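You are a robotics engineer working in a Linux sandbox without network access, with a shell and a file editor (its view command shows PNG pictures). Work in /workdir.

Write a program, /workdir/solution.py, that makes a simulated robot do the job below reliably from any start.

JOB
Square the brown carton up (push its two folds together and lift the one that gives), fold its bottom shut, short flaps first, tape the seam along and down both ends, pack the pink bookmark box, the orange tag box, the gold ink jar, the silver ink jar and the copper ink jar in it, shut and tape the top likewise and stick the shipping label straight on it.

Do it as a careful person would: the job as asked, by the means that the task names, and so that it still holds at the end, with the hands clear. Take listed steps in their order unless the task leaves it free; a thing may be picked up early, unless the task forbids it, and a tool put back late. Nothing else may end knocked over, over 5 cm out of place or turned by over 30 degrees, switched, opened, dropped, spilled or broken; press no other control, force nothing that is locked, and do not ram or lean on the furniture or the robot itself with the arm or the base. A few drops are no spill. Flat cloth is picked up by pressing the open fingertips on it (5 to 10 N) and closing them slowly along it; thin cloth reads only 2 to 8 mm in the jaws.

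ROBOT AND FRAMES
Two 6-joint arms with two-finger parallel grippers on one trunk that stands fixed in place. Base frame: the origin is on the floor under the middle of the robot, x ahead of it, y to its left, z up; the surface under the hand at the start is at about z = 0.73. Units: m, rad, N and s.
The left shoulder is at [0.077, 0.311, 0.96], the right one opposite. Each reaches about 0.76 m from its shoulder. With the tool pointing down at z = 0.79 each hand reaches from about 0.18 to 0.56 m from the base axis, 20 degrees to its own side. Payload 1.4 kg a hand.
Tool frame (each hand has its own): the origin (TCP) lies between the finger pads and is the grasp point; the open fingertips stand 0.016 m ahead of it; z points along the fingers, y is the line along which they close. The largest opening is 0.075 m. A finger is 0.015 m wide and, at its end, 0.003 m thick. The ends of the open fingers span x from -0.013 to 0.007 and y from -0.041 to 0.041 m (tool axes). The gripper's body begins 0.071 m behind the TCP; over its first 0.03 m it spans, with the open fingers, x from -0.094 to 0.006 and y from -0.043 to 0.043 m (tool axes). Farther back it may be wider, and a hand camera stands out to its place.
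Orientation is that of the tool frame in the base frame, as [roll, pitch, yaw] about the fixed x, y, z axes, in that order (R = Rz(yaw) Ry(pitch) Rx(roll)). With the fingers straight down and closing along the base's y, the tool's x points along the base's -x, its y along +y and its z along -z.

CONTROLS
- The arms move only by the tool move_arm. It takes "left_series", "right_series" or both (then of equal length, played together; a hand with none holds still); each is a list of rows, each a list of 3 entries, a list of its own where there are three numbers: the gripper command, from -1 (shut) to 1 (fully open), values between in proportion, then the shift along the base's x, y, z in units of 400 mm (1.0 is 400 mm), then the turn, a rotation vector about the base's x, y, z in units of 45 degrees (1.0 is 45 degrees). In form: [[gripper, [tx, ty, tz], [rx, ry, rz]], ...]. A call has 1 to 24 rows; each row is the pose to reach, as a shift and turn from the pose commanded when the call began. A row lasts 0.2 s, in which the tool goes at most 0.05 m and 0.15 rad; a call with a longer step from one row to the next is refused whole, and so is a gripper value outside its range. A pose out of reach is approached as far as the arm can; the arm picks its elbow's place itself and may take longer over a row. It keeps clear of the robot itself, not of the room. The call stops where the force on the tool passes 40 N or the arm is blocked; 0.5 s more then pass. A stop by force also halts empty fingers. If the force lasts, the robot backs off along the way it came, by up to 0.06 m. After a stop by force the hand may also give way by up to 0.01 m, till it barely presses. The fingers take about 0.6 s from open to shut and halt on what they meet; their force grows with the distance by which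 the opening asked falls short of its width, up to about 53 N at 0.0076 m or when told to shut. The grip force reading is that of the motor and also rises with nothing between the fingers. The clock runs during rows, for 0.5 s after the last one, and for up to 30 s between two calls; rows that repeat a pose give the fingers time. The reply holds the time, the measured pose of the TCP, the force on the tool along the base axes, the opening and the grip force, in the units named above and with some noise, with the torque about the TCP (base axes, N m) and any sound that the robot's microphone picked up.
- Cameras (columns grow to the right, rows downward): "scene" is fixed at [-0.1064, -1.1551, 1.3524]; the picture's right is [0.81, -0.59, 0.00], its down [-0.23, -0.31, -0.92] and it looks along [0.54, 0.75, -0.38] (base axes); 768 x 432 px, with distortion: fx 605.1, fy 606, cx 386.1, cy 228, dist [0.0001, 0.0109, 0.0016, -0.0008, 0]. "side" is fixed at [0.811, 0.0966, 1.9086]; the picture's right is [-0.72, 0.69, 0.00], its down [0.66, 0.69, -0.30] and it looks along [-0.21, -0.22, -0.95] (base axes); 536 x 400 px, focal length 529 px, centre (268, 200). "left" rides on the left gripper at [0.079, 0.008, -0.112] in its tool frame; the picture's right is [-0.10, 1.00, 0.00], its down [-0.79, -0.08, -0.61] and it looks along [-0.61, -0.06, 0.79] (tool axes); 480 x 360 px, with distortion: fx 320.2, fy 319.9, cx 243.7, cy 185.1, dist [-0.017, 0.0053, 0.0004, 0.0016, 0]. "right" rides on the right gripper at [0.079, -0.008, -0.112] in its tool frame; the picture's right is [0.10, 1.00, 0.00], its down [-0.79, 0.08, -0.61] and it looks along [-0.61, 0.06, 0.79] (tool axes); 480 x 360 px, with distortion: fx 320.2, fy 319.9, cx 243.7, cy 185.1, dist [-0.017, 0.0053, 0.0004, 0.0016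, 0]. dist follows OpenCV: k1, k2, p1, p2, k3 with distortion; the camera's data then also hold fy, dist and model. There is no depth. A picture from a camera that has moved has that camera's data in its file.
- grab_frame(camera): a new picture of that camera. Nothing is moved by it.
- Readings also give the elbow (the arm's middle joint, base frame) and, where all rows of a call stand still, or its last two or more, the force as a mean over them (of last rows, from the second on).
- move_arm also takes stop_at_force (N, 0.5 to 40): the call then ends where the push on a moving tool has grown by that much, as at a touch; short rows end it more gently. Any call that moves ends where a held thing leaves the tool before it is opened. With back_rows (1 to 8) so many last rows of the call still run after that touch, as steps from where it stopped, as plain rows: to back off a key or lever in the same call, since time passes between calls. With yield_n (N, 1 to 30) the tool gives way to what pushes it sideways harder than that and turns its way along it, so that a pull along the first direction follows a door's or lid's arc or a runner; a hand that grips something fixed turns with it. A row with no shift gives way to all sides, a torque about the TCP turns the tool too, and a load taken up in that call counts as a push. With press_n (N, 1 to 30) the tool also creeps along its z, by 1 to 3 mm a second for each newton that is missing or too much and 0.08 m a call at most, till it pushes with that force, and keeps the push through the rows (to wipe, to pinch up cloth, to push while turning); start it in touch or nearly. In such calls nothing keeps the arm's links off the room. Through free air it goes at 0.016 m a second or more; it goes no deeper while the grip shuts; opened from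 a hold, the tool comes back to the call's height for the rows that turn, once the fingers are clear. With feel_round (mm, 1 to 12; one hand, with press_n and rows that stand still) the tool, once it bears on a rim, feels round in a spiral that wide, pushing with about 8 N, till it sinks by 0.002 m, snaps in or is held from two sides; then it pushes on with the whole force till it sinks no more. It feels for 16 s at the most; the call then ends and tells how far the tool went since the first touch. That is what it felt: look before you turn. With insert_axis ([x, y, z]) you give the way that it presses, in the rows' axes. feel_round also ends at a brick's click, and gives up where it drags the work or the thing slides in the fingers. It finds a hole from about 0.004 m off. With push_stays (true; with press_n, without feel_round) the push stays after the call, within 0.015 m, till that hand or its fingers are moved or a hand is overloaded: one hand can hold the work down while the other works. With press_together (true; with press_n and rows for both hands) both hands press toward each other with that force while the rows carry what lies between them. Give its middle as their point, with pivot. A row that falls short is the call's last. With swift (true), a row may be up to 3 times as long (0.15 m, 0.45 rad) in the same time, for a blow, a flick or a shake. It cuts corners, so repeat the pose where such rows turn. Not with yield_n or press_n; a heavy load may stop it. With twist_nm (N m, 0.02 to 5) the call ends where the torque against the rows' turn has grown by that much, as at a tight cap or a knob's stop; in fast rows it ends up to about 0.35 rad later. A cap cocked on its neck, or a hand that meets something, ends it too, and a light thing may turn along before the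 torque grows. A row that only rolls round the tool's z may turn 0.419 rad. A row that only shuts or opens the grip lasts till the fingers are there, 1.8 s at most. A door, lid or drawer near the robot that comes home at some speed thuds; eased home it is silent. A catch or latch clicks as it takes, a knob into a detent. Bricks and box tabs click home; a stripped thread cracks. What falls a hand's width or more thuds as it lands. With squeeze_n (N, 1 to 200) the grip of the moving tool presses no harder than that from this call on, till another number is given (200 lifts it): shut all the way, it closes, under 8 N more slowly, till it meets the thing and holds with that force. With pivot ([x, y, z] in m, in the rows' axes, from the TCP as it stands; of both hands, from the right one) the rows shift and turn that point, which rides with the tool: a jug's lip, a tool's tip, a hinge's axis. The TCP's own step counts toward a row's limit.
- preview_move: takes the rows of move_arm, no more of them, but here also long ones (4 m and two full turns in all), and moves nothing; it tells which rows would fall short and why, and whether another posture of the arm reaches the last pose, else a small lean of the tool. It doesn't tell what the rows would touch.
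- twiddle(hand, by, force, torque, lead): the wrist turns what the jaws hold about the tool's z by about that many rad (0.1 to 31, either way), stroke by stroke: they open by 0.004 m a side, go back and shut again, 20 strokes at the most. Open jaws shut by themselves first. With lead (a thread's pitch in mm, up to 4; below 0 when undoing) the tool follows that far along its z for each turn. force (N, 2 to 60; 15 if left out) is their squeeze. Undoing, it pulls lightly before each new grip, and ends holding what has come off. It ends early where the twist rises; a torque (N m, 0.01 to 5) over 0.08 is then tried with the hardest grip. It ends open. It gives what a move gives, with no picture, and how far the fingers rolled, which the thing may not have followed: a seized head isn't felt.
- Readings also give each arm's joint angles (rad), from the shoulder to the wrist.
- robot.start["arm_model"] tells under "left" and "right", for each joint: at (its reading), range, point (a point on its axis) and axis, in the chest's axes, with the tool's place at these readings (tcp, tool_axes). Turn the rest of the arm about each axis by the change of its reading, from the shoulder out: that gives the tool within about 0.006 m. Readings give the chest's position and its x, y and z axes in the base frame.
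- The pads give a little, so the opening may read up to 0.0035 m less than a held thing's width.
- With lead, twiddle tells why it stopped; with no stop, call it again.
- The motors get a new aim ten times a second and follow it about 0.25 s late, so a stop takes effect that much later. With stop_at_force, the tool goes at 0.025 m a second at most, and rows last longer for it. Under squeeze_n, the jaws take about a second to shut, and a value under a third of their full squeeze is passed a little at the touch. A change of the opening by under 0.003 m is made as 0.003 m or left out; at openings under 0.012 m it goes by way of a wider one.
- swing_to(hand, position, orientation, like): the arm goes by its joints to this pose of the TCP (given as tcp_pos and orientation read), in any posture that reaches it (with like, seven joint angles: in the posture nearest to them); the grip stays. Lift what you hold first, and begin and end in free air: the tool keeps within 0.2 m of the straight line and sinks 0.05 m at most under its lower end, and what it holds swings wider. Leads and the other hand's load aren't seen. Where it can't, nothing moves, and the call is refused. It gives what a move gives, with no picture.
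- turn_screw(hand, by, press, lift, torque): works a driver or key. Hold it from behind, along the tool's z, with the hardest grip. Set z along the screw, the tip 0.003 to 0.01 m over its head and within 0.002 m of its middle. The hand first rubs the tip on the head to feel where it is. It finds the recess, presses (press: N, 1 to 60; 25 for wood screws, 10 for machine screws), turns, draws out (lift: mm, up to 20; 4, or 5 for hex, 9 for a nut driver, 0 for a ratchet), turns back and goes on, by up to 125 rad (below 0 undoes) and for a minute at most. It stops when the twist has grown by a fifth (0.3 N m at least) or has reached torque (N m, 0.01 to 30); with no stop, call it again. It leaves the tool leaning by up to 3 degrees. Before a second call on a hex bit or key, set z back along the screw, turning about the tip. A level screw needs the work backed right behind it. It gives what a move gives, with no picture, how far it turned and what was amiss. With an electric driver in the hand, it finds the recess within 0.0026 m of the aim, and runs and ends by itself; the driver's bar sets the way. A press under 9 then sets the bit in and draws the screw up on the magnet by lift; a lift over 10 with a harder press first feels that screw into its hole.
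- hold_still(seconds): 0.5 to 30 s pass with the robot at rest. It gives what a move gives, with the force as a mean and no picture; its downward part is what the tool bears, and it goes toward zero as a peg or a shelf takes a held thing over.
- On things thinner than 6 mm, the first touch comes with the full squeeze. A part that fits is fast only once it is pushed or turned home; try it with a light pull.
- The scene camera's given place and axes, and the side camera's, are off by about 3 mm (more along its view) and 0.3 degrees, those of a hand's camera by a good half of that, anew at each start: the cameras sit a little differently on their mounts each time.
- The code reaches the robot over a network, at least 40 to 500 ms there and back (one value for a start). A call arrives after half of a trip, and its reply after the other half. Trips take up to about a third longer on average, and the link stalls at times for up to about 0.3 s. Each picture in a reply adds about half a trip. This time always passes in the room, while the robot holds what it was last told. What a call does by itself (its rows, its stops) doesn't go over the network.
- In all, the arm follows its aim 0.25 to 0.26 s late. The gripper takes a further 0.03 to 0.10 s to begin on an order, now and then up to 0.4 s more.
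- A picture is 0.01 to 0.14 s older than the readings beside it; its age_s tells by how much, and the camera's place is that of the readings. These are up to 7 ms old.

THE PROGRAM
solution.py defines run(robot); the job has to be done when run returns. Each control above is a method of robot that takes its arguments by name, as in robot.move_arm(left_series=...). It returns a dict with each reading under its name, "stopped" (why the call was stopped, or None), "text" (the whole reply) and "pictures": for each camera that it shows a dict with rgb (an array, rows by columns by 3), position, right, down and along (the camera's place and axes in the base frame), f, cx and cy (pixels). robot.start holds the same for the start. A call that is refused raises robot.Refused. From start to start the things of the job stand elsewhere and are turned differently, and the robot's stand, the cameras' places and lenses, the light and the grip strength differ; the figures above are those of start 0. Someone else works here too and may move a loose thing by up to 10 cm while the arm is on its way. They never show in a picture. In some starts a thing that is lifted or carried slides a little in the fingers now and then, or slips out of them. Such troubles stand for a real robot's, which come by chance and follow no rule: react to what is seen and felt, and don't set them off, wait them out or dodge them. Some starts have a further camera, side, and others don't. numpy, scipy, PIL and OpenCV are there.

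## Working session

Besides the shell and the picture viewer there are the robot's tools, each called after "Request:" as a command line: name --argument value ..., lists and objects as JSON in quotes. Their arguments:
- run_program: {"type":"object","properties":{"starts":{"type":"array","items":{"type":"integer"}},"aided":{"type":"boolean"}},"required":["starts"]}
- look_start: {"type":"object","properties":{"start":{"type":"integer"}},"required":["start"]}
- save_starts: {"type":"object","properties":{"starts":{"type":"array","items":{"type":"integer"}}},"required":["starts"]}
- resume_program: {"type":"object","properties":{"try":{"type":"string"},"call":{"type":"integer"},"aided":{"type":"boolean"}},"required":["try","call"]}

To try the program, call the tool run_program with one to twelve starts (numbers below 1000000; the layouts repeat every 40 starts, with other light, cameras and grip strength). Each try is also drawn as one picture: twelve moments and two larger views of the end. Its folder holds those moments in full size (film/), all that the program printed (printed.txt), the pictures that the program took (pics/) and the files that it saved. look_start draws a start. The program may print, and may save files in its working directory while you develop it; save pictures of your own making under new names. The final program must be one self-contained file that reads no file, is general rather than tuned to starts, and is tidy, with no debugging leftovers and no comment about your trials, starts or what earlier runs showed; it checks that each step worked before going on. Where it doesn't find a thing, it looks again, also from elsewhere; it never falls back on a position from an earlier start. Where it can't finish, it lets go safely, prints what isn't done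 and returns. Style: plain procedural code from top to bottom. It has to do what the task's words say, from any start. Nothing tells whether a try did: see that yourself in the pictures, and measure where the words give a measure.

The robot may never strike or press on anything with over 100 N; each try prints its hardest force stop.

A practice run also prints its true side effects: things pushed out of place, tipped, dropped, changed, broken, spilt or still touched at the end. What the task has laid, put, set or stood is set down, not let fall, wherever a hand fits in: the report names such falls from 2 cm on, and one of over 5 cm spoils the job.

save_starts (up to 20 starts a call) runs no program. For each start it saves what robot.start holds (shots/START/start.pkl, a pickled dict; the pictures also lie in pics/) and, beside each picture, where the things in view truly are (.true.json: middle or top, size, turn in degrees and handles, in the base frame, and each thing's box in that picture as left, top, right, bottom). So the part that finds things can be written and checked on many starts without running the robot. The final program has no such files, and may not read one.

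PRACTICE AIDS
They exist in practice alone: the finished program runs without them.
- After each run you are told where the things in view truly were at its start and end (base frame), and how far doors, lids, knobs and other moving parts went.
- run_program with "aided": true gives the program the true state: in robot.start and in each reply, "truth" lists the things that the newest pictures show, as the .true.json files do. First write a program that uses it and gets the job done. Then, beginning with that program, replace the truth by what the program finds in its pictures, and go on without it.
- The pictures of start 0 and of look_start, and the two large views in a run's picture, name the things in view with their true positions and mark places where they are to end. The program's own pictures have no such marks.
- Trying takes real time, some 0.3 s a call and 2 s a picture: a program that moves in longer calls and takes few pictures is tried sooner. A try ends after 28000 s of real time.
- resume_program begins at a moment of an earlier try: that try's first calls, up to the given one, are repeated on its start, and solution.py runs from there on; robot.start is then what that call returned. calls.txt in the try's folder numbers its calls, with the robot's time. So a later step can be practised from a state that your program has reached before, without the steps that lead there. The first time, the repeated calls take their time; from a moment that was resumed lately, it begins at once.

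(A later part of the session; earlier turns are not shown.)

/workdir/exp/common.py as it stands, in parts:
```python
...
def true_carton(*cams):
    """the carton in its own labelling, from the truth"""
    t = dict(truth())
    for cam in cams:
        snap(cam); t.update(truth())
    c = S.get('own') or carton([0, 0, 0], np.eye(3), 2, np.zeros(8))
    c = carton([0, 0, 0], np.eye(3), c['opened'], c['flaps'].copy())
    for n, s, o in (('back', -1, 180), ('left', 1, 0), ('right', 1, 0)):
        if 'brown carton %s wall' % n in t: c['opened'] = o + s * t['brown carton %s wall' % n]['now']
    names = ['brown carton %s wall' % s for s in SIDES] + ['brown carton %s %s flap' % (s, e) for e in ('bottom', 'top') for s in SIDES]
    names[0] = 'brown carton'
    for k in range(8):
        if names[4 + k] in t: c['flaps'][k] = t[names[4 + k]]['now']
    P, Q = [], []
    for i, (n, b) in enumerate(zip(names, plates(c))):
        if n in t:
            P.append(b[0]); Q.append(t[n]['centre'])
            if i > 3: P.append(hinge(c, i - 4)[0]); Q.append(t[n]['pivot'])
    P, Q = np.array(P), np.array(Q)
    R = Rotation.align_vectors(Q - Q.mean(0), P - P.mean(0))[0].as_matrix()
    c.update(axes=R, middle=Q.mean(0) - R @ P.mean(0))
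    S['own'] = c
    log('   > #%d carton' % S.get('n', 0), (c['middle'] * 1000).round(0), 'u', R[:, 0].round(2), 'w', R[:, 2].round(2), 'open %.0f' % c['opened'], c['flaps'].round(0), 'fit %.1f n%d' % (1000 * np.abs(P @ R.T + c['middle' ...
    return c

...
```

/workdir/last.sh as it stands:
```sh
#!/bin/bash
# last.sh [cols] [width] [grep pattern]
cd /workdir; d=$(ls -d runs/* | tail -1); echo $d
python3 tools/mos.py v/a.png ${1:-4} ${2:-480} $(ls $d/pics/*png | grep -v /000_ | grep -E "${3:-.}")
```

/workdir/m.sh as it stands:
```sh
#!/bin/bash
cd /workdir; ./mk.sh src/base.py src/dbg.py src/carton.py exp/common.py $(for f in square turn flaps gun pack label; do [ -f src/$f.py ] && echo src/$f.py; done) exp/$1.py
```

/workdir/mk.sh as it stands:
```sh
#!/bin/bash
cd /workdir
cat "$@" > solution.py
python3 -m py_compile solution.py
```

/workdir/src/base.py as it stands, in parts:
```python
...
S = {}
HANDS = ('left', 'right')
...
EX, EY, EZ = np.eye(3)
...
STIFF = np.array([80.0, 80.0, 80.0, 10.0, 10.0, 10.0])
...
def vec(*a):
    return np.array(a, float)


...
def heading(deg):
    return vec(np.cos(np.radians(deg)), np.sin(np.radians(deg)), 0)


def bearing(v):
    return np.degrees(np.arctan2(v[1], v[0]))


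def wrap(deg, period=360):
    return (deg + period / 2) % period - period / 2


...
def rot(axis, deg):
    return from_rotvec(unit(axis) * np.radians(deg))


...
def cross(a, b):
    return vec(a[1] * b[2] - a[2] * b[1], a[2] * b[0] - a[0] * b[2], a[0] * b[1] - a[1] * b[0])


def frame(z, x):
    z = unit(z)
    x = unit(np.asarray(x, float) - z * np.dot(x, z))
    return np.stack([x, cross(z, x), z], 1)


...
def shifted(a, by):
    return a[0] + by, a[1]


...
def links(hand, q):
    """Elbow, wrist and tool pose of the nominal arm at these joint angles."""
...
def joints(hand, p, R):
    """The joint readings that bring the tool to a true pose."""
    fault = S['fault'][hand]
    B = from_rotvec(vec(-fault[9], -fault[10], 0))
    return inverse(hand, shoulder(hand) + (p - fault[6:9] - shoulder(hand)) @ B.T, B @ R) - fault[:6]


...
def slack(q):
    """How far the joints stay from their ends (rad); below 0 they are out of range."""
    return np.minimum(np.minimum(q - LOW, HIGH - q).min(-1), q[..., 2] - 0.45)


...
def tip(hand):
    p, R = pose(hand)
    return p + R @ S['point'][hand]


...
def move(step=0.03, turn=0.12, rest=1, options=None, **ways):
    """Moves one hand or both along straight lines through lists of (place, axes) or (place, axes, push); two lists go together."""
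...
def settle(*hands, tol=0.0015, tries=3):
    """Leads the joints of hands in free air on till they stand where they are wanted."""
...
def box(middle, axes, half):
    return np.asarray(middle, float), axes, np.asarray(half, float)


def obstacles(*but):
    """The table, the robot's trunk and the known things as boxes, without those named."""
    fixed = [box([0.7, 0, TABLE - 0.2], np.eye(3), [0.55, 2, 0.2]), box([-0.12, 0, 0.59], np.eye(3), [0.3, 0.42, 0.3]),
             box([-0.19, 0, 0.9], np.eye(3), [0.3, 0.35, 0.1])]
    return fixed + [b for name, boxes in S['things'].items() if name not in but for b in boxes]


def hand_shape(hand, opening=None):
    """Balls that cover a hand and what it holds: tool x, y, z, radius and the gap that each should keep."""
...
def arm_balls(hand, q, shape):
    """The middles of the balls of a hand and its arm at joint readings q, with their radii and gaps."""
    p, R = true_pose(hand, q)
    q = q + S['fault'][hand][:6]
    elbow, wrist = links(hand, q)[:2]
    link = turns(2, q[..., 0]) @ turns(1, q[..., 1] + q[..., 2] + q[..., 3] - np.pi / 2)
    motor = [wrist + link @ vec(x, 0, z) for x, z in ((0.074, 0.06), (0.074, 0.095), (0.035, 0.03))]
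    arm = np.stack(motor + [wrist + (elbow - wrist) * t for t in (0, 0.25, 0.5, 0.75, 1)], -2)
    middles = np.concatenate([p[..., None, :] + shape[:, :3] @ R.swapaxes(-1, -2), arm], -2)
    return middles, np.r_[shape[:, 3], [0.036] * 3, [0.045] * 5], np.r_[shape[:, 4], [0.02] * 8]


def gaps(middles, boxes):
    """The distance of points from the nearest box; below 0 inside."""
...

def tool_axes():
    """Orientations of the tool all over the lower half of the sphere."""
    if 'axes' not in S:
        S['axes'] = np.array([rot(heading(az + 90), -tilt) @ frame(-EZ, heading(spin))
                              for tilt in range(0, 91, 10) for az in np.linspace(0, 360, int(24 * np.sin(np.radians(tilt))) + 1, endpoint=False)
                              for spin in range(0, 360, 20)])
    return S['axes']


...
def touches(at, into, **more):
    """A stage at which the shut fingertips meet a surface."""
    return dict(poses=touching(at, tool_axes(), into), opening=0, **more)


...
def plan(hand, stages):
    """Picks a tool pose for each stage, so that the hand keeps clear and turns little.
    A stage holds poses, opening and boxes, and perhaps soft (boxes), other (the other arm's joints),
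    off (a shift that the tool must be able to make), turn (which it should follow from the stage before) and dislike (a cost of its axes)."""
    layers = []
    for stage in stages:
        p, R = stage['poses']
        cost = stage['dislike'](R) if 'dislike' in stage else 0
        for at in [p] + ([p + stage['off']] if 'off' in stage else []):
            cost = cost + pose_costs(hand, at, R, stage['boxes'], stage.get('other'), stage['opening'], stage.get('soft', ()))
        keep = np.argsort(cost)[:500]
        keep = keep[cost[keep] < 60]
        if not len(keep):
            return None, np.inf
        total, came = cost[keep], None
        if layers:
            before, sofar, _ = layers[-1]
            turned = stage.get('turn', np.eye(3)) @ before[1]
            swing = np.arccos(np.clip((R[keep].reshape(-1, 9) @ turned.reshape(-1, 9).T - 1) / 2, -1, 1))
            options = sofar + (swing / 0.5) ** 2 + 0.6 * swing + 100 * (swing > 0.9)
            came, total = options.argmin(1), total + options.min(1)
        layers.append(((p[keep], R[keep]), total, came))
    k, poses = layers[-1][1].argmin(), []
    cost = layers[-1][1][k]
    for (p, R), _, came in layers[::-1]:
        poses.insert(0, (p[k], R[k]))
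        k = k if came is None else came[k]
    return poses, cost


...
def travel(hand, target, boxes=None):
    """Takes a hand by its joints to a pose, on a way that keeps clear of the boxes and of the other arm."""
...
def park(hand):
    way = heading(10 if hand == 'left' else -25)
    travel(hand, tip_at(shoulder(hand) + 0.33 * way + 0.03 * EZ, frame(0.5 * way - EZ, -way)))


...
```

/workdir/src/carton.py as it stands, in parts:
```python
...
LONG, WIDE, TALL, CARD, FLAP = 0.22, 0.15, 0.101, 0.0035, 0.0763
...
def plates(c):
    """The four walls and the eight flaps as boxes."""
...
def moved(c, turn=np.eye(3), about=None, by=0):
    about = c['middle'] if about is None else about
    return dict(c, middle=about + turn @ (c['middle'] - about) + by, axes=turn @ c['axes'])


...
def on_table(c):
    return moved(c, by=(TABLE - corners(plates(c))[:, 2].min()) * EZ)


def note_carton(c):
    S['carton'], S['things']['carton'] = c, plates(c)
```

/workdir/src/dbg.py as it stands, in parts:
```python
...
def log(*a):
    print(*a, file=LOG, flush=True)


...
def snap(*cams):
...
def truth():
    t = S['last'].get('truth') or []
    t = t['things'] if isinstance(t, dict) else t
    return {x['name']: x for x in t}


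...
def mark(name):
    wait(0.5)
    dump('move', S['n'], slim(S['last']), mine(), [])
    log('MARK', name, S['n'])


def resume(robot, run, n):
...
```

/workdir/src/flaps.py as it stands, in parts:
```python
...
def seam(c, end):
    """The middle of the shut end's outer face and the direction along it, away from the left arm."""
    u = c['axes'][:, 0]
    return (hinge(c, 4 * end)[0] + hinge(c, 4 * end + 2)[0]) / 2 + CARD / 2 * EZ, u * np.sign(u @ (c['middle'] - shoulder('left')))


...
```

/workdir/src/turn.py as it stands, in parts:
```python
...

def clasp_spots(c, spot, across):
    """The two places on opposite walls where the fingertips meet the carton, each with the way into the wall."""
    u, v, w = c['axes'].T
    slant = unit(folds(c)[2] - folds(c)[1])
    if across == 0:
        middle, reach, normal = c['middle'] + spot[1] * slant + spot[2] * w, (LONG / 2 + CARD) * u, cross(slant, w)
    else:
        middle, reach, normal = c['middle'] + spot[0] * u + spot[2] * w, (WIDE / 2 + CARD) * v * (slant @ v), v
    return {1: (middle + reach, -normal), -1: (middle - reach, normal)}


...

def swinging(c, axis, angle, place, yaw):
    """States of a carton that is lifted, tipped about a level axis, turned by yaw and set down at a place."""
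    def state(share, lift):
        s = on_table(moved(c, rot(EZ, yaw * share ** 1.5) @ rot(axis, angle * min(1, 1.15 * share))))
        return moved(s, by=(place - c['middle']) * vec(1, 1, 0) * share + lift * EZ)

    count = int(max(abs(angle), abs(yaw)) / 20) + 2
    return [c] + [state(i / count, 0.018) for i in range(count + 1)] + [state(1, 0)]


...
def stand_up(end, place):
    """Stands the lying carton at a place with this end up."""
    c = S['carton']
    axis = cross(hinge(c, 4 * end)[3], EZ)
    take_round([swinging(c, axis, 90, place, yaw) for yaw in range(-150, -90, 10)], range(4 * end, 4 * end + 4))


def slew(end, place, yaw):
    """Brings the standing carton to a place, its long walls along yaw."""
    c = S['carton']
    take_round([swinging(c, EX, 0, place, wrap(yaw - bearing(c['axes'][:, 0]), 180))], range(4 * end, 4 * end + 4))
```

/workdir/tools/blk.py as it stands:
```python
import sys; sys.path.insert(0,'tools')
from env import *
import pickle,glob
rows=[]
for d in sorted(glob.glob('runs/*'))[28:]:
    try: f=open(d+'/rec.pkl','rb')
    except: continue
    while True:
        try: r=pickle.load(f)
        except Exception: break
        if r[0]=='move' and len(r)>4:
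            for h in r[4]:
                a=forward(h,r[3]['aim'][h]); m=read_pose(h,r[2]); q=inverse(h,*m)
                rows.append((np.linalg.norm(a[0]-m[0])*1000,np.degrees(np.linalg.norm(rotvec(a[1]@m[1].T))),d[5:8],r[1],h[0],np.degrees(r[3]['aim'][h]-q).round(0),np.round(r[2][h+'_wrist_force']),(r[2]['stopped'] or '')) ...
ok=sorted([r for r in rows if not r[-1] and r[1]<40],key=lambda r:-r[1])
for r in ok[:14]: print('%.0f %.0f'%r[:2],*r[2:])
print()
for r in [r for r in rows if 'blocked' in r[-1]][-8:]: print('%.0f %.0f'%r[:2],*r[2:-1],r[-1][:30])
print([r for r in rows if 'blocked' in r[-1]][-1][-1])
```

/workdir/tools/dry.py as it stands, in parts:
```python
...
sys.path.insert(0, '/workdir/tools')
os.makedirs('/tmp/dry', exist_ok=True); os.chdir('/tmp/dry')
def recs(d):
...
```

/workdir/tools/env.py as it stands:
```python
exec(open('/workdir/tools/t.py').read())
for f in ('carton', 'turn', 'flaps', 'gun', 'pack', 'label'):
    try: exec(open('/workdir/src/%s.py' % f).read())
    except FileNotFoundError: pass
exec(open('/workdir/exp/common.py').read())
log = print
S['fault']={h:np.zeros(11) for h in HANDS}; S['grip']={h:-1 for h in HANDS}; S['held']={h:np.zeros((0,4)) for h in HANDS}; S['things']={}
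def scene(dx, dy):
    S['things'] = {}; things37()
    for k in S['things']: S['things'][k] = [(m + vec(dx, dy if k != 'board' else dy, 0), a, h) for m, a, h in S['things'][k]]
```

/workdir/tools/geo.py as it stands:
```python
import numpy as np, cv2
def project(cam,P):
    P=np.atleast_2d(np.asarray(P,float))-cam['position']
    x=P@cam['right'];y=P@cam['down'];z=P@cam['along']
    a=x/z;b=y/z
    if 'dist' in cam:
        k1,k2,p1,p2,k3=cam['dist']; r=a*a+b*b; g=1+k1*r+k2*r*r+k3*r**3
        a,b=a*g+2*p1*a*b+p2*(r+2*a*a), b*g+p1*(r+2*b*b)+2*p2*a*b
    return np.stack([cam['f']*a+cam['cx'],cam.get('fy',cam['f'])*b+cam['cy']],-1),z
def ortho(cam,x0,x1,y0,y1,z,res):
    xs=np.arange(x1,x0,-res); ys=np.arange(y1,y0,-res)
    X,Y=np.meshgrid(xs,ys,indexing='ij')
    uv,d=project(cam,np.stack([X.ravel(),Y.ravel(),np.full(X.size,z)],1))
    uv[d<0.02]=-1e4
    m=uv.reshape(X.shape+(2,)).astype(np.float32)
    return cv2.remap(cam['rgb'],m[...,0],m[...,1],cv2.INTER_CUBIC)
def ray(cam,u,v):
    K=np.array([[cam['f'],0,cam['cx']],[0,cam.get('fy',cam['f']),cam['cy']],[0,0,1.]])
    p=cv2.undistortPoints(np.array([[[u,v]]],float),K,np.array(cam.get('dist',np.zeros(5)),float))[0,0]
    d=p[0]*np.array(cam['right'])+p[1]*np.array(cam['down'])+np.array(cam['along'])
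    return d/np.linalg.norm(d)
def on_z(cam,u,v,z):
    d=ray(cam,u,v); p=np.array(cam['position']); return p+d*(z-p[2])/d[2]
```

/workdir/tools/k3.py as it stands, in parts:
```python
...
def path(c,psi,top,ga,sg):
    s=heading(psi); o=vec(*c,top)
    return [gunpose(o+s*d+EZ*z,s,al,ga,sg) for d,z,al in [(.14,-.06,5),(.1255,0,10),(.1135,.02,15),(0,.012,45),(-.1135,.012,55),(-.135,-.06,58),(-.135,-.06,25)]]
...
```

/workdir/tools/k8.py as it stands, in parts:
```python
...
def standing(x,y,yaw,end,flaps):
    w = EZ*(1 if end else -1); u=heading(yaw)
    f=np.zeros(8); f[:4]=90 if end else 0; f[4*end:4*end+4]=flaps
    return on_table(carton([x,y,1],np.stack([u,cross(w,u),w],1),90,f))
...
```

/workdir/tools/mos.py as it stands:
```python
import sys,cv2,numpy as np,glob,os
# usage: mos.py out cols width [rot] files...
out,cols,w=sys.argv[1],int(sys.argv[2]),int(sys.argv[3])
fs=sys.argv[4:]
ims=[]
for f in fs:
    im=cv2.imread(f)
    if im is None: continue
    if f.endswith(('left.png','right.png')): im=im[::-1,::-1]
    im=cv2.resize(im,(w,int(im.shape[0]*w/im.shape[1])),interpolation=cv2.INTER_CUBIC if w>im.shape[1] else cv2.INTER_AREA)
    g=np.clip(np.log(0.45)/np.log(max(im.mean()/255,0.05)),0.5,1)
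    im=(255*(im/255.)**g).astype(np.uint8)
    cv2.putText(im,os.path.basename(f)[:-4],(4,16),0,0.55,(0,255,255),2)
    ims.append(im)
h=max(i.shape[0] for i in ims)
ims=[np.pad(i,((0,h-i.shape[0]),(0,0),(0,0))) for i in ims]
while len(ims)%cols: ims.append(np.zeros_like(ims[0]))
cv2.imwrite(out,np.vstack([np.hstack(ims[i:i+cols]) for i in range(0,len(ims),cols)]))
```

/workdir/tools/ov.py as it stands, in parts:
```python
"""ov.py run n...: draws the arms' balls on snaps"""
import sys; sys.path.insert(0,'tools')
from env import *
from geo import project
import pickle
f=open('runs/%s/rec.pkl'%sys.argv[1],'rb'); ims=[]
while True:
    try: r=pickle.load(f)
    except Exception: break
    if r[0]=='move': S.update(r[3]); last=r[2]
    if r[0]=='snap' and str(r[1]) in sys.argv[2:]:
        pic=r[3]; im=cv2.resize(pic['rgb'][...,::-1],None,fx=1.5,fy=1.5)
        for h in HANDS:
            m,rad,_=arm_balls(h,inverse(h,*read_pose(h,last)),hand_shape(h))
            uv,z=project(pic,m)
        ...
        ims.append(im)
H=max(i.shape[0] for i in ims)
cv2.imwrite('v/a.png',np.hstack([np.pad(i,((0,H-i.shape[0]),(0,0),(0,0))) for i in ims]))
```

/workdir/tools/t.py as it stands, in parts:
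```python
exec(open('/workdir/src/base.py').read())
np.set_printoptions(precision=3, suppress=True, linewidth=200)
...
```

```bash
cd /workdir; cat >> tools/blk.py <<'EOF'
print('envelope')
for lo in range(0,28,2):
    g=sorted([r for r in rows if not r[-1] and lo<=np.linalg.norm(r[6])<lo+2 and r[1]<32],key=lambda r:-r[0])[:4]
    print(lo,[(int(r[0]),int(r[1]),r[2],r[3],r[4]) for r in g])
print([(r[2],r[3],r[4],int(r[0])) for r in rows if 'blocked' in r[-1] and ('(%s'%{'l':'left','r':'right'}[r[4]] in r[-1] or '(' not in r[-1])])
EOF
python3 tools/blk.py | sed -n '/envelope/,$p' | cut -c1-600
```

```text
envelope
0 [(92, 14, '051', 182, 'r'), (88, 7, '051', 180, 'r'), (67, 18, '051', 176, 'r'), (60, 22, '051', 174, 'r')]
2 [(91, 19, '051', 184, 'r'), (76, 11, '051', 178, 'r'), (51, 10, '047', 214, 'r'), (50, 9, '047', 215, 'r')]
4 [(60, 11, '047', 202, 'l'), (58, 12, '050', 47, 'r'), (58, 8, '046', 176, 'l'), (51, 5, '059', 297, 'l')]
6 [(85, 9, '049', 72, 'r'), (83, 17, '050', 44, 'r'), (76, 13, '047', 214, 'l'), (61, 9, '043', 127, 'l')]
8 [(75, 11, '046', 184, 'l'), (69, 13, '047', 199, 'l'), (60, 11, '047', 187, 'l'), (60, 10, '047', 184, 'l')]
10 [(88, 16, '053', 200, 'l'), (85, 12, '028', 82, 'r'), (79, 12, '046', 181, 'l'), (77, 12, '046', 179, 'l')]
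12 [(97, 17, '047', 196, 'l'), (79, 16, '031', 18, 'r'), (79, 16, '030', 23, 'r'), (78, 22, '056', 275, 'r')]
14 [(89, 18, '035', 14, 'r'), (84, 15, '054', 224, 'l'), (79, 14, '033', 42, 'r'), (79, 16, '031', 11, 'r')]
16 [(128, 18, '028', 84, 'r'), (112, 21, '033', 43, 'r'), (110, 15, '028', 83, 'r'), (100, 18, '054', 226, 'l')]
18 [(119, 25, '031', 13, 'r'), (116, 24, '031', 16, 'r'), (115, 20, '054', 228, 'l'), (113, 23, '029', 20, 'r')]
20 [(117, 24, '030', 15, 'r'), (115, 24, '029', 15, 'r'), (114, 24, '030', 20, 'r'), (104, 20, '031', 16, 'l')]
22 [(138, 29, '031', 15, 'r'), (136, 29, '031', 14, 'r'), (135, 29, '030', 19, 'r'), (135, 28, '030', 17, 'r')]
24 [(88, 20, '052', 227, 'r'), (87, 15, '052', 219, 'r')]
26 [(127, 24, '035', 12, 'l'), (125, 24, '031', 15, 'l'), (124, 23, '029', 17, 'l'), (124, 24, '030', 19, 'l')]
[('033', 44, 'r', 192), ('043', 129, 'l', 99), ('043', 131, 'l', 124), ('043', 133, 'l', 152), ('043', 135, 'l', 176), ('046', 182, 'l', 103), ('047', 197, 'l', 105), ('047', 200, 'l', 75), ('049', 47, 'l', 157), ('053', 202, 'l', 142), ('053', 204, 'l', 174), ('053', 206, 'l', 191), ('053', 208, 'l', 213), ('060', 296, 'l', 90), ('060', 298, 'l', 80), ('060', 300, 'l', 84), ('060', 302, 'l', 83)]
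```

```bash
cd /workdir; python3 - <<'EOF'
s=open('/workdir/src/base.py').read()
s=s.replace("""def tool_axes():""","""def give(hand, p, R, force):
    \"\"\"About how far the soft wrist gives when the tool pushes with a force.\"\"\"
    lever = p - links(hand, joints(hand, p, R))[1]
    return np.linalg.norm(np.cross(lever, force), axis=-1) * np.linalg.norm(lever, axis=-1) / STIFF[3]


def tool_axes():""")
s=s.replace("""        cost = stage['dislike'](R) if 'dislike' in stage else 0
""","""        cost = (give(hand, p, R, stage.get('force', np.zeros(3))) / 0.02) ** 2
""").replace("dislike (a cost of its axes)","force (with which it is to push)")
open('/workdir/src/base.py','w').write(s)
s=open('/workdir/src/turn.py').read()
a=s.index('def clasp_spots'); b=s.index('def swinging')
s=s[:a]+'''def lay_down(place, yaw):
    """Clasps the standing carton between the two hands' fingertips and lifts it, so that it swings onto its far wall."""
    c = S['carton']
    along = seam(c, 0)[1]
    spot = c['axes'].T @ (0.042 * cross(along, EZ) - 0.022 * EZ)
    turn = wrap(yaw - bearing(along), 180)
    start, end = c['middle'] + c['axes'] @ spot, place + rot(EZ, turn) @ rot(along, -90) @ c['axes'] @ spot
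    states = []
    for tipped, share, lift in ((0, 0, 0), (25, 0, 0), (50, 0, 0.006), (105, 0.5, 0.03), (105, 1, 0.03), (90, 1, 0)):
        s = on_table(moved(c, rot(EZ, turn * share) @ rot(along, -tipped)))
        states.append((moved(s, by=(start + (end - start) * share - s['middle'] - s['axes'] @ spot) * vec(1, 1, 0) + lift * EZ), rot(EZ, turn * share) @ along))
    ways, sides = {}, {'left': 1, 'right': -1}
    for hand, side in sides.items():
        S['grip'][hand] = -1
        stages = [touches(s['middle'] + s['axes'] @ spot - side * (LONG / 2 + CARD) * line, side * line, boxes=obstacles('carton'), soft=plates(s), force=6 * line)
                  for s, line in states]
        for i in (0, -1):
            stages[i]['off'] = -0.03 * side * states[i][1]
        ways[hand], cost = plan(hand, stages)
        log('clasp', hand, round(cost, 1), [(R[:, 2].round(2), R[:, 0].round(1)) for p, R in ways[hand][::len(states) - 1]])

    def at(i, gap=0.0, force=0):
        return {h: [shifted(ways[h][i], -gap * side * states[i][1]) + (force * side * states[i][1],)] for h, side in sides.items()}

    for hand, way in at(0, 0.025).items():
        travel(hand, way[0][:2])
    settle(*HANDS, tries=1)
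    move(**at(0, 0.002), step=0.01, rest=0)
    for i in range(len(states)):
        move(**at(i, 0, 6), step=0.01, turn=0.08, rest=8 if i == 2 else 1)
        t = true_carton('scene'); log('   fingers in carton', [(1000 * t['axes'].T @ (tip(h) - t['middle'])).round(0) for h in HANDS])
    move(**at(-1))
    move(**at(-1, 0.03), step=0.015)
    note_carton(states[-1][0])


'''+s[b:]
open('/workdir/src/turn.py','w').write(s)
EOF
cat > exp/a5.py <<'EOF'

def run(robot):
    resume(robot, '058_start37', 289)
    lay_down(vec(.45, -.235, 0), -60)
    note_carton(true_carton('scene', 'side'))
    park('left')
    mark('lying')
    stand_up(1, vec(.45, -.2, 0))
    note_carton(true_carton('scene', 'side'))
    slew(1, vec(.45, -.2, 0), -42)
    park('right')
    note_carton(true_carton('scene', 'side'))
    mark('upright')
EOF
./m.sh a5; python3 tools/dry.py 058_start37 289; grep -v '^  #' /tmp/dry/log.txt | grep -v '> #' | grep -v fingers| cut -c1-200 | head -20
```

```text
resumed 058_start37 289 385.0
clasp left 4.6 [(array([ 0.19, -0.92, -0.34]), array([-1. , -0.2,  0.1])), (array([ 0.19, -0.92, -0.34]), array([-1. , -0.2,  0.1]))]
clasp right 8.0 [(array([ 0.32,  0.81, -0.5 ]), array([-0. ,  0.5,  0.8])), (array([ 0.32,  0.81, -0.5 ]), array([-0. ,  0.5,  0.8]))]
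travel left 0.001 [0.072 0.018]
travel right 0.002 [0.135 0.023]
travel left 0.002 [0.002 0.145]
MARK lying 311
round inf [0] NoneTraceback (most recent call last):
  File "/workdir/tools/dry.py", line 43, in <module>
    runpy.run_path('/workdir/solution.py')['run'](r)
    ~~~~~~~~~~~~~~~~~~~~~~~~~~~~~~~~~~~~~~~~~~~~~^^^
  File "/workdir/solution.py", line 1134, in run
    stand_up(1, vec(.45, -.2, 0))
    ~~~~~~~~^^^^^^^^^^^^^^^^^^^^^
  File "/workdir/solution.py", line 878, in stand_up
    take_round([swinging(c, axis, 90, place, yaw) for yaw in range(-150, -90, 10)], range(4 * end, 4 * end + 4))
    ~~~~~~~~~~^^^^^^^^^^^^^^^^^^^^^^^^^^^^^^^^^^^^^^^^^^^^^^^^^^^^^^^^^^^^^^^^^^^^^^^^^^^^^^^^^^^^^^^^^^^^^^^^^^
  File "/workdir/solution.py", line 862, in take_round
    travel('right', shifted(way[0], -0.06 * way[0][1][:, 2]))
                            ~~~^^^
TypeError: 'NoneType' object is not subscriptable
```

```bash
cd /workdir; sed -i "s/^os.makedirs('\/tmp\/dry'/os.environ['DRY']='1'; os.makedirs('\/tmp\/dry'/" tools/dry.py; python3 - <<'EOF'
s=open('/workdir/exp/common.py').read()
s=s.replace('''    t = dict(truth())
    for cam in cams:
        snap(cam); t.update(truth())
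    c = S.get('own')''','''    import os
    if os.environ.get('DRY') and 'carton' in S: return S['carton']
    t = dict(truth())
    for cam in cams:
        snap(cam); t.update(truth())
    c = S.get('own')''')
open('/workdir/exp/common.py','w').write(s)
EOF
./m.sh a5; python3 tools/dry.py 058_start37 289; grep -v '^  #' /tmp/dry/log.txt | grep -v '> #' | grep -v fingers| cut -c1-200 | tail -8
```

```text
dry ok 34 calls 456 s
travel left 0.0 [0.022 0.145]
MARK lying 303
round 1.951126235204672 [2] [array([ 0.8 ,  0.44, -0.42]), array([ 0.05,  0.42, -0.91])]
travel right 0.002 [0.025 0.014]
round 0.0 [0] [array([ 0.81, -0.15, -0.57]), array([ 0.61, -0.55, -0.57])]
travel right 0.001 [ 0.014 -0.002]
travel right 0.003 [-0.002  0.135]
MARK upright 323
```

Request:
resume_program --try "058_start37" --call 289 --aided true

```text
start 37: the program ran to its end; ended at 467 s after 48 calls; force stops 0; side effects: none; picture: runs/061_start37/film.png
truly, at the start (base frame, m): brown carton middle [0.46, -0.155, 0.732], turned -90.0 degrees; pink bookmark box middle [0.385, 0.105, 0.746], turned -90.0 degrees; brown carton inside top [0.415, -0.155, 0.808], turned -90.0 degrees; orange tag box middle [0.47, 0.105, 0.75], turned -90.0 degrees; gold ink jar middle [0.548, 0.169, 0.754], turned -90.0 degrees; silver ink jar middle [0.548, 0.105, 0.754], turned -90.0 degrees; copper ink jar middle [0.548, 0.041, 0.754], turned -90.0 degrees; shipping label middle [0.677, 0.04, 0.805], turned -90.0 degrees; brown carton left bottom flap middle [0.375, -0.12, 0.738], turned to 0.0 degrees (shut 90.0, open 0.0); brown carton front bottom flap middle [0.371, -0.155, 0.732], turned to 0.0 degrees (shut 90.0, open 0.0); brown carton left wall middle [0.46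, -0.12, 0.738], turned to 2.0 degrees (shut 90.0, open 0.0); brown carton back bottom flap middle [0.371, -0.305, 0.741], turned to 0.0 degrees (shut 90.0, open 0.0); brown carton right bottom flap middle [0.375, -0.34, 0.734], turned to -0.0 degrees (shut 90.0, open 0.0); brown carton back wall middle [0.46, -0.305, 0.741], turned to 178.0 degrees (shut 90.0, open 0.0); brown carton left top flap middle [0.545, -0.12, 0.738], turned to 0.0 degrees (shut 90.0, open 0.0); brown carton right wall middle [0.46, -0.34, 0.734], turned to 2.0 degrees (shut 90.0, open 0.0)
truly, at the end (base frame, m): brown carton middle [0.495, -0.254, 0.782], turned -49.0 degrees; pink bookmark box middle [0.385, 0.105, 0.746], turned -90.0 degrees; brown carton inside top [0.437, -0.304, 0.738], turned -49.0 degrees; orange tag box middle [0.47, 0.105, 0.75], turned -90.0 degrees; gold ink jar middle [0.548, 0.169, 0.754], turned -90.0 degrees; silver ink jar middle [0.548, 0.105, 0.754], turned -90.0 degrees; copper ink jar middle [0.548, 0.041, 0.754], turned -90.0 degrees; shipping label middle [0.677, 0.04, 0.805], turned -90.0 degrees; brown carton back top flap middle [0.384, -0.359, 0.871], turned to 1.3 degrees (shut 90.0, open 0.0); brown carton right top flap middle [0.513, -0.391, 0.867], turned to -0.0 degrees (shut 90.0, open 0.0); brown carton back wall middle [0.383, -0.36, 0.782], turned to 92.6 degrees (shut 90.0, open 0.0); brown carton left top flap middle [0.365, -0.223, 0.867], turned to 0.5 degrees (shut 90.0, open 0.0); brown carton front top flap middle [0.494, -0.254, 0.871], turned to 1.5 degrees (shut 90.0, open 0.0); brown carton right wall middle [0.513, -0.391, 0.782], turned to 87.4 degrees (shut 90.0, open 0.0); brown carton back bottom flap middle [0.412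, -0.334, 0.732], turned to 90.0 degrees (shut 90.0, open 0.0); red tape gun middle [0.446, -0.598, 0.759], turned 44.0 degrees
truly, parts that move: brown carton left bottom flap turns from 90 (shut) to 0 (open) degrees: 0 at the start, 0 to 93.5 on the way, 90.6 at the end; brown carton front bottom flap turns from 90 (shut) to 0 (open) degrees: 0 at the start, 0 to 90.4 on the way, 90.3 at the end; brown carton left wall turns from 90 (shut) to 0 (open) degrees: 2 at the start, 2 to 87.4 on the way, 87.4 at the end; brown carton back bottom flap turns from 90 (shut) to 0 (open) degrees: 0 at the start, 0 to 90.2 on the way, 90 at the end; brown carton right bottom flap turns from 90 (shut) to 0 (open) degrees: -0 at the start, -0 to 91.5 on the way, 90.4 at the end; brown carton back wall turns from 90 (shut) to 0 (open) degrees: 178 at the start, 92.6 to 178 on the way, 92.6 at the end; brown carton left top flap turns from 90 (shut) to 0 (open) degrees: 0 at the start, -1.1 to 0.9 on the way, 0.5 at the end; brown carton right wall turns from 90 (shut) to 0 (open) degrees: 2 at the start, 2 to 87.4 on the way, 87.4 at the end
```

```bash
cd /workdir; d=$(ls -d runs/* | tail -1); sed -e 's/\[[89][0-9]\. .*//' $d/log.txt | cut -c1-130 | grep -v '^travel' | tail -62; ./last.sh 5 320 scene >/dev/null
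```

```text
  #290 l [ 323. -127.  828.] e [-2.  3. -7.] F [-1.  1.  2.] w0.0/45 
  #291 r [ 533. -324.  836.] e [ 0. -0.  0.] F [-3.  1.  2.] w0.0/36 
  #292 l [ 327. -129.  835.] e [ 2.  1. -1.] F [-0.  1. -1.] w0.0/45 
  #293 l [ 342. -144.  837.] e [1. 2. 1.] F [-2.  2.  2.] w0.0/46 
  #293 r [ 515. -309.  829.] e [-1. -0. -6.] F [ 4. -4. -1.] w0.0/35 
  #294 l [ 346. -143.  830.] e [ 3.  4. -5.] F [-6.  6.  2.] w0.0/46 
  #294 r [ 511. -305.  827.] e [-3.  2. -9.] F [ 5. -5. -2.] w0.0/36 
   > #295 carton [ 458. -197.  857.] u [ 0.73 -0.68  0.  ] w [ 0. -0. -1.] open 87 
   fingers in carton [array([-119.,   37.,   26.]), array([112.,  43.,  30.])]
  #296 l [ 346. -143.  865.] e [  3.   4. -12.] F [-1.  1. -3.] w0.0/45 
  #296 r [ 511. -304.  871.] e [-4.  3. -6.] F [ 2. -3. -2.] w0.0/36 
   > #297 carton [ 464. -190.  880.] u [ 0.72 -0.69  0.03] w [-0.24 -0.29 -0.93] open 87 
   fingers in carton [array([-118.,   40.,   28.]), array([112.,  42.,  30.])]
  #298 l [ 345. -142.  886.] e [  2.   5. -11.] F [-1.  1. -2.] w0.0/45 
  #298 r [ 510. -303.  891.] e [-4.  3. -5.] F [ 3. -4. -2.] w0.0/36 
   > #299 carton [ 441. -221.  830.] u [ 0.7  -0.71  0.08] w [-0.68 -0.62  0.4 ] open 87 
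   fingers in carton [array([-118.,   54.,   38.]), array([112.,  45.,  28.])]
  #300 l [ 360. -141.  885.] e [  2.   4. -10.] F [-7.  6. -0.] w0.0/45 
  #300 r [ 500. -324.  897.] e [-3.  4.  2.] F [ 0. -0.  0.] w0.0/35 
   > #301 carton [ 448. -232.  834.] u [ 0.57 -0.81  0.12] w [-0.79 -0.5   0.36] open 87 
   fingers in carton [array([-118.,   55.,   42.]), array([112.,  43.,  28.])]
  #302 l [ 375. -142.  885.] e [  1.   4. -10.] F [-5.  6.  1.] w0.0/45 
  #302 r [ 485. -344.  896.] e [-5.  4.  1.] F [-1. -1.  0.] w0.0/36 
   > #303 carton [ 448. -245.  833.] u [ 0.44 -0.89  0.12] w [-0.86 -0.38  0.35] open 87 
   fingers in carton [array([-118.,   54.,   42.]), array([112.,  44.,  27.])]
  #304 l [ 373. -143.  842.] e [ 0.  3. -9.] F [-4.  6.  2.] w0.0/45 
  #304 r [ 484. -344.  852.] e [-6.  4.  1.] F [ 2. -4.  2.] w0.0/36 
   > #305 carton [ 456. -231.  809.] u [ 0.47 -0.88  0.  ] w [-0.88 -0.47 -0.  ] open 87 
   fingers in carton [array([-117.,   34.,   32.]), array([113.,  43.,  29.])]
  #306 l [ 372. -143.  844.] e [-1.  3. -7.] F [-2.  2.  1.] w0.0/45 
  #306 r [ 484. -349.  850.] e [-6. -1. -1.] F [-2.  2.  1.] w0.0/36 
  #307 l [ 355. -117.  838.] e [ -4.   3. -13.] F [ 2. -3. -3.] w0.0/45 
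  #307 r [ 503. -374.  853.] e [-2.  0.  2.] F [-4.  5.  1.] w0.0/36 
   > #309 carton [ 457. -232.  809.] u [ 0.47 -0.89  0.  ] w [-0.89 -0.47 -0.  ] open 87 
  #310 l [381. 359. 982.] e [-4.  2. -8.] F [ 0. -1. -2.] w0.0/46 
MARK lying 311
round 2.2286034794331315 [3] [array([ 0.81,  0.41, -0.42]), array([-0.  ,  0.42, -0.91])]
  #312 r [ 404. -523.  963.] e [  23. -123.  162.] F [ 2. -2.  1.] w35.1/0 
  #313 r [ 375. -398.  797.] e [-6.  2. -4.] F [ 0. -2.  2.] w35.1/0 
  #314 r [ 381. -399.  803.] e [1. 0. 2.] F [ 0.  0. -2.] w35.1/0 
  #315 r [ 432. -373.  779.] e [3. 2. 3.] F [-3.  1.  2.] w35.1/0 
  #316 r [ 434. -374.  778.] e [4. 1. 2.] F [-2. -0.  2.] w2.9/19 
  #317 r [ 330. -236.  897.] e [ -8. -73.   5.] F [1. 0. 2.] w2.9/20 
  #318 r [ 335. -163.  892.] e [-3.  1. -0.] F [ 3. -1.  0.] w2.9/20 
   > #319 carton [ 446. -200.  785.] u [-1.    0.03  0.02] w [0.02 0.   1.  ] open 87 
  #320 r [ 336. -158.  885.] e [-2.  5. 14.] F [-3. -3. 14.] w3.2/17 
  #321 r [ 339. -158.  884.] e [ 0.  5. 13.] F [-3. -2. 14.] w34.9/0 
  #322 r [ 336. -185.  934.] e [-2.  4.  6.] F [-0.  1. -2.] w35.1/0 
   > #324 carton [ 464. -196.  782.] u [-1.    0.03  0.  ] w [ 0. -0.  1.] open 87 
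round 0.0 [0] [array([ 0.85, -0.03, -0.52]), array([ 0.63, -0.57, -0.52])]
  #325 r [ 398. -117.  912.] e [-2.  1. -1.] F [-2. -2. -0.] w35.1/0 
  #326 r [ 401. -118.  916.] e [ 2. -0.  2.] F [2. 2. 0.] w35.1/0 
  #327 r [ 450. -120.  881.] e [-1. -1. -1.] F [-2. -1.  0.] w35.1/0 
  #328 r [ 453. -118.  883.] e [1. 1. 1.] F [-2. -2.  0.] w2.9/20 
  #329 r [ 487. -129.  896.] e [-3.  3. -5.] F [-4. -4. -1.] w2.9/20 
   > #330 carton [ 447. -190.  791.] u [-0.75  0.66  0.02] w [-0.02 -0.05  1.  ] open 87 
  #331 r [ 490. -130.  883.] e [0. 3. 3.] F [-1.  1.  4.] w2.9/19 
  #332 r [ 490. -131.  879.] e [ 0.  2. -1.] F [1. 1. 1.] w35.1/0 
  #333 r [449. -99. 907.] e [-3.  0. -7.] F [ 0. -1. -2.] w35.1/0 
  #334 r [ 356. -437.  986.] e [-3.  3. -4.] F [0. 0. 2.] w35.1/0 
   > #336 carton [ 439. -307.  782.] u [-0.66  0.75  0.  ] w [0. 0. 1.] open 87 
MARK upright 337
```

View /workdir/v/a.png

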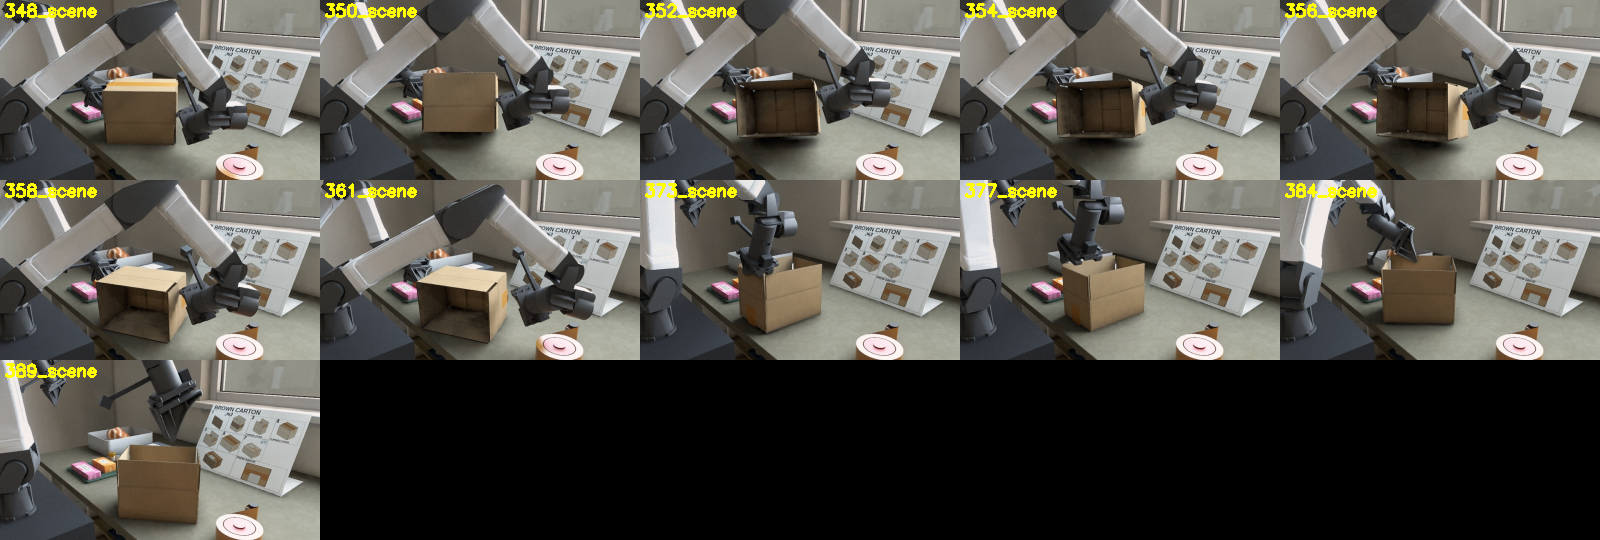

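```bash
cd /workdir; cat > tools/k13.py <<'EOF'
import sys; sys.path.insert(0,'tools')
from k8 import *
c=standing(.45,-.2,-42,1,[0]*4); s=heading(-42); v=cross(EZ,s); B=plates(c)[:4]+plates(c)[8:]
FLOOR=.737
def best(ds,dv,tipz,opening,phis,betas=range(-30,46,3)):
    out=[]
    shape=hand_shape('right',opening)
    for phi in phis:
      for beta in betas:
        R=rot(s,phi)@rot(v,-beta)@frame(-EZ,-s)
        p=vec(.45,-.2,FLOOR+tipz)+ds*s+dv*v-R@vec(0,0,.008)
        for lean in (0,.5,1):
            up=EZ*(1-lean)+lean*R[:,2]/R[2,2]
            q=joints('right',p+np.arange(0,.19,.02)[:,None]*up,np.tile(R,(10,1,1)))
            m,r,g=arm_balls('right',q,shape)
            out.append(((gaps(m,B)-r).min().round(3),phi,beta,lean,slack(q).min().round(2),(m[...,2]-r)[0,60:].min().round(3)))
    return max(out)
for ds,dv in ((0,0),(0,-.01),(.017,-.01),(.03,-.01)): print('pink',ds,dv,best(ds,dv,.012,.064,[0]),best(ds,dv,.012,.064,[-5,-10]))
for ds,dv in ((.025,-.01),): print('orange',ds,dv,best(ds,dv,.04,.064,[0]))
for ds in (-.045,-.025,0,.02,.045,.065):
  for dv in (.02,.047): print('jar',ds,dv,best(ds,dv,.027,.047,[0]),best(ds,dv,.027,.047,[10,15,20,25,30]))
EOF
time python3 tools/k13.py
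```

```text
pink 0 0 (np.float64(-0.005), 0, 39, 0, np.float64(0.72), np.float64(0.775)) (np.float64(-0.011), -5, 24, 1, np.float64(0.34), np.float64(0.782))
pink 0 -0.01 (np.float64(-0.004), 0, 39, 0, np.float64(0.74), np.float64(0.775)) (np.float64(-0.007), -5, 27, 0, np.float64(0.47), np.float64(0.782))
pink 0.017 -0.01 (np.float64(-0.001), 0, 15, 0, np.float64(0.42), np.float64(0.785)) (np.float64(-0.008), -5, 18, 0, np.float64(0.35), np.float64(0.782))
pink 0.03 -0.01 (np.float64(0.002), 0, 21, 0, np.float64(0.5), np.float64(0.786)) (np.float64(-0.004), -5, 24, 0, np.float64(0.43), np.float64(0.782))
orange 0.025 -0.01 (np.float64(0.005), 0, 15, 0, np.float64(0.3), np.float64(0.813))
jar -0.045 0.02 (np.float64(-0.0), 0, 27, 0, np.float64(0.44), np.float64(0.801)) (np.float64(-0.0), 15, 27, 0, np.float64(0.8), np.float64(0.792))
jar -0.045 0.047 (np.float64(-0.017), 0, 30, 0, np.float64(0.41), np.float64(0.801)) (np.float64(-0.002), 30, 15, 0, np.float64(0.82), np.float64(0.779))
jar -0.025 0.02 (np.float64(-0.001), 0, 24, 0, np.float64(0.42), np.float64(0.801)) (np.float64(-0.001), 20, 24, 0, np.float64(0.84), np.float64(0.788))
jar -0.025 0.047 (np.float64(-0.017), 0, 39, 1, np.float64(0.22), np.float64(0.79)) (np.float64(-0.001), 30, -6, 0.5, np.float64(0.7), np.float64(0.774))
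jar 0 0.02 (np.float64(-0.001), 0, 6, 0, np.float64(0.17), np.float64(0.798)) (np.float64(0.01), 15, 0, 0.5, np.float64(0.47), np.float64(0.787))
jar 0 0.047 (np.float64(-0.017), 0, 45, 0.5, np.float64(0.43), np.float64(0.775)) (np.float64(0.005), 25, 3, 0, np.float64(0.7), np.float64(0.781))
jar 0.02 0.02 (np.float64(0.003), 0, 12, 0.5, np.float64(0.26), np.float64(0.799)) (np.float64(0.01), 15, 9, 0.5, np.float64(0.6), np.float64(0.79))
jar 0.02 0.047 (np.float64(-0.017), 0, 45, 1, np.float64(0.22), np.float64(0.775)) (np.float64(0.004), 25, 12, 0, np.float64(0.81), np.float64(0.783))
jar 0.045 0.02 (np.float64(0.003), 0, 30, 0, np.float64(0.52), np.float64(0.801)) (np.float64(0.013), 15, 24, 0, np.float64(0.77), np.float64(0.791))
jar 0.045 0.047 (np.float64(-0.017), 0, 45, 0, np.float64(0.71), np.float64(0.775)) (np.float64(0.003), 25, 30, 0, np.float64(0.98), np.float64(0.784))
jar 0.065 0.02 (np.float64(0.003), 0, 39, 0, np.float64(0.69), np.float64(0.79)) (np.float64(0.016), 15, 39, 0, np.float64(0.99), np.float64(0.788))
jar 0.065 0.047 (np.float64(-0.017), 0, 39, 0.5, np.float64(0.55), np.float64(0.79)) (np.float64(0.003), 25, 36, 0, np.float64(0.98), np.float64(0.783))
real	0m4.070s
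user	0m4.062s
sys	0m0.063s
```

```bash
cd /workdir; python3 tools/ov.py 061_start37 297 324; python3 - <<'EOF'
import cv2
im=cv2.imread('/workdir/v/a.png'); print(im.shape)
a=im[50:500,500:1152]; b=im[0:450,1152+200:1152+852]
import numpy as np
cv2.imwrite('/workdir/v/a.png',cv2.resize(np.hstack([a,b]),None,fx=1.2,fy=1.2))
EOF
```

```text
(648, 1956, 3)
```

View /workdir/v/a.png

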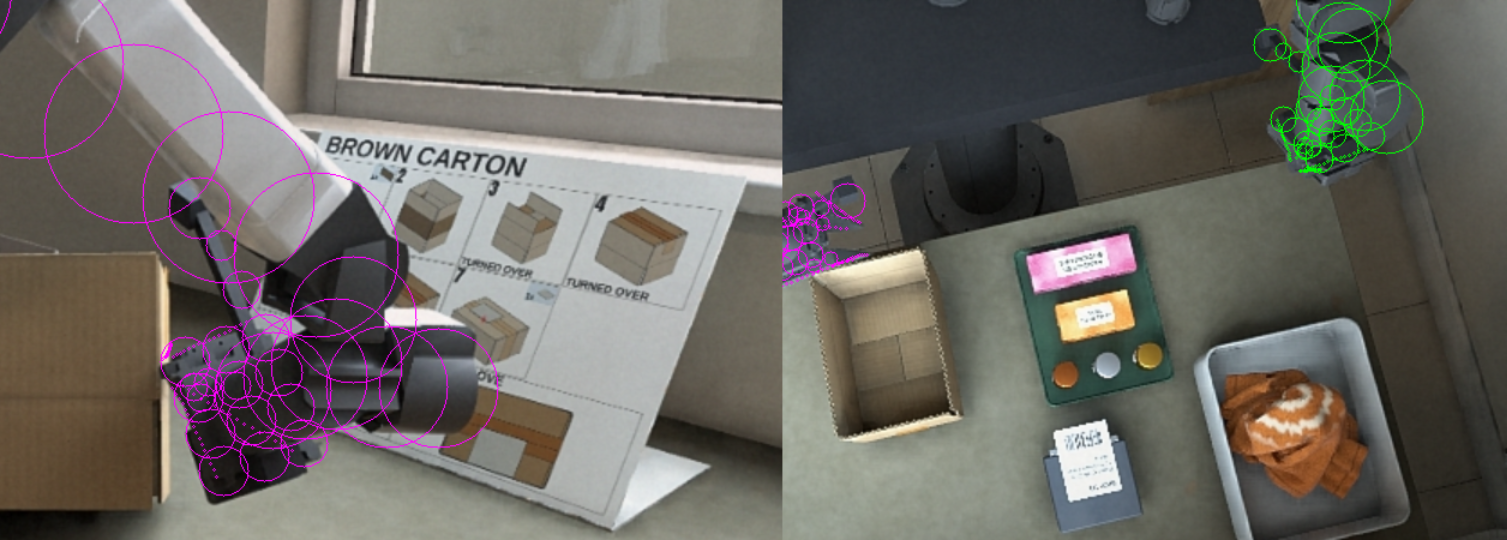

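```bash
cd /workdir; sed -i 's/((0.074, 0.06), (0.074, 0.095), (0.035, 0.03))/((0.074, 0.052), (0.074, 0.084), (0.035, 0.03))/; s/\[0.036\] \* 3, \[0.045\] \* 5/[0.033] * 3, [0.045] * 5/' src/base.py; cat > tools/k13.py <<'EOF'
import sys; sys.path.insert(0,'tools')
from k8 import *
FLOOR=.737
def best(ds,dv,tipz,opening,phis,items,betas=range(-18,46,4)):
    out=[]
    shape=hand_shape('right',opening)
    BB=B+[box(o+a*s+b*v+(FLOOR+h/2)*EZ,np.stack([s,v,EZ],1),[l/2,w/2,h/2]) for a,b,l,w,h in items]
    for phi in phis:
      for beta in betas:
        R=rot(s,phi)@rot(v,-beta)@frame(-EZ,-s)
        p=o+(FLOOR+tipz)*EZ+ds*s+dv*v-R@vec(0,0,.008)
        for lean in (-.3,0,.3,.6):
            up=EZ*(1-lean)+lean*R[:,2]/R[2,2]
            q=joints('right',p+np.arange(0,.19,.02)[:,None]*up,np.tile(R,(10,1,1)))
            m,r,g=arm_balls('right',q,shape)
            d=(gaps(m,BB)-r)[:,16:]
            out.append((float(d.min().round(3)),phi,beta,lean,float(slack(q).min().round(2)),int(d.min(0).argmin()+16)))
    return max(out)
for x,y,yaw in ((.45,-.2,-42),(.46,-.2,-10),(.46,-.2,14)):
  c=standing(x,y,yaw,1,[0]*4); s=heading(yaw); v=cross(EZ,s); B=plates(c)[:4]+plates(c)[8:]; o=vec(x,y,0)
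  print(yaw)
  print(' pink',best(.018,.04,.024,.064,[10,15,20,25,30],[]), best(.018,.03,.024,.064,[10,15,20,25,30],[]))
  print(' orange',best(.022,.04,.054,.064,[10,15,20,25,30],[]))
  stack=[(.02,.044,.16,.056,.056)]
  for ds in (-.02,.025,.07):
    print(' jar',ds,[best(ds,dv,.033,.047,[-15,-10,-5,0,5,10],stack) for dv in (-.015,-.03)])
EOF
time python3 tools/k13.py
```

```text
-42
 pink (0.006, 25, 6, 0.3, 0.76, 84) (0.009, 20, 10, 0, 0.69, 80)
 orange (0.008, 30, 10, 0, 0.8, 84)
 jar -0.02 [(0.001, 5, -6, 0, 0.19, 19), (-0.0, -10, 26, 0, 0.3, 82)]
 jar 0.025 [(-0.0, 5, 14, 0, 0.43, 62), (0.005, -10, 14, 0.3, 0.11, 87)]
 jar 0.07 [(-0.001, 5, 34, 0.3, 0.75, 62), (0.003, -10, 34, 0.3, 0.43, 33)]
-10
 pink (0.005, 25, 10, 0.3, 0.59, 84) (0.009, 20, 10, 0, 0.51, 80)
 orange (0.008, 30, 10, 0, 0.52, 84)
 jar -0.02 [(-0.001, 5, 26, 0, 0.77, 62), (-0.0, -10, 26, 0, 0.64, 82)]
 jar 0.025 [(-0.0, 5, 14, 0, 0.41, 62), (0.006, -10, 10, 0.6, 0.17, 25)]
 jar 0.07 [(-0.001, 5, 34, 0.3, 0.93, 62), (0.003, -10, 34, 0.3, 0.8, 33)]
14
 pink (0.004, 20, 10, 0.6, 0.33, 17) (0.006, 15, 10, 0.3, 0.32, 61)
 orange (0.008, 30, 10, 0, 0.19, 84)
 jar -0.02 [(-0.001, 5, 26, 0, 0.76, 62), (-0.0, -10, 26, 0, 0.78, 82)]
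 jar 0.025 [(-0.0, 5, 14, 0, 0.35, 62), (0.006, -10, 10, 0.6, 0.29, 25)]
 jar 0.07 [(-0.001, 5, 34, 0.3, 0.92, 62), (0.003, -10, 34, 0.3, 0.94, 33)]
real	0m5.942s
user	0m6.042s
sys	0m0.040s
```

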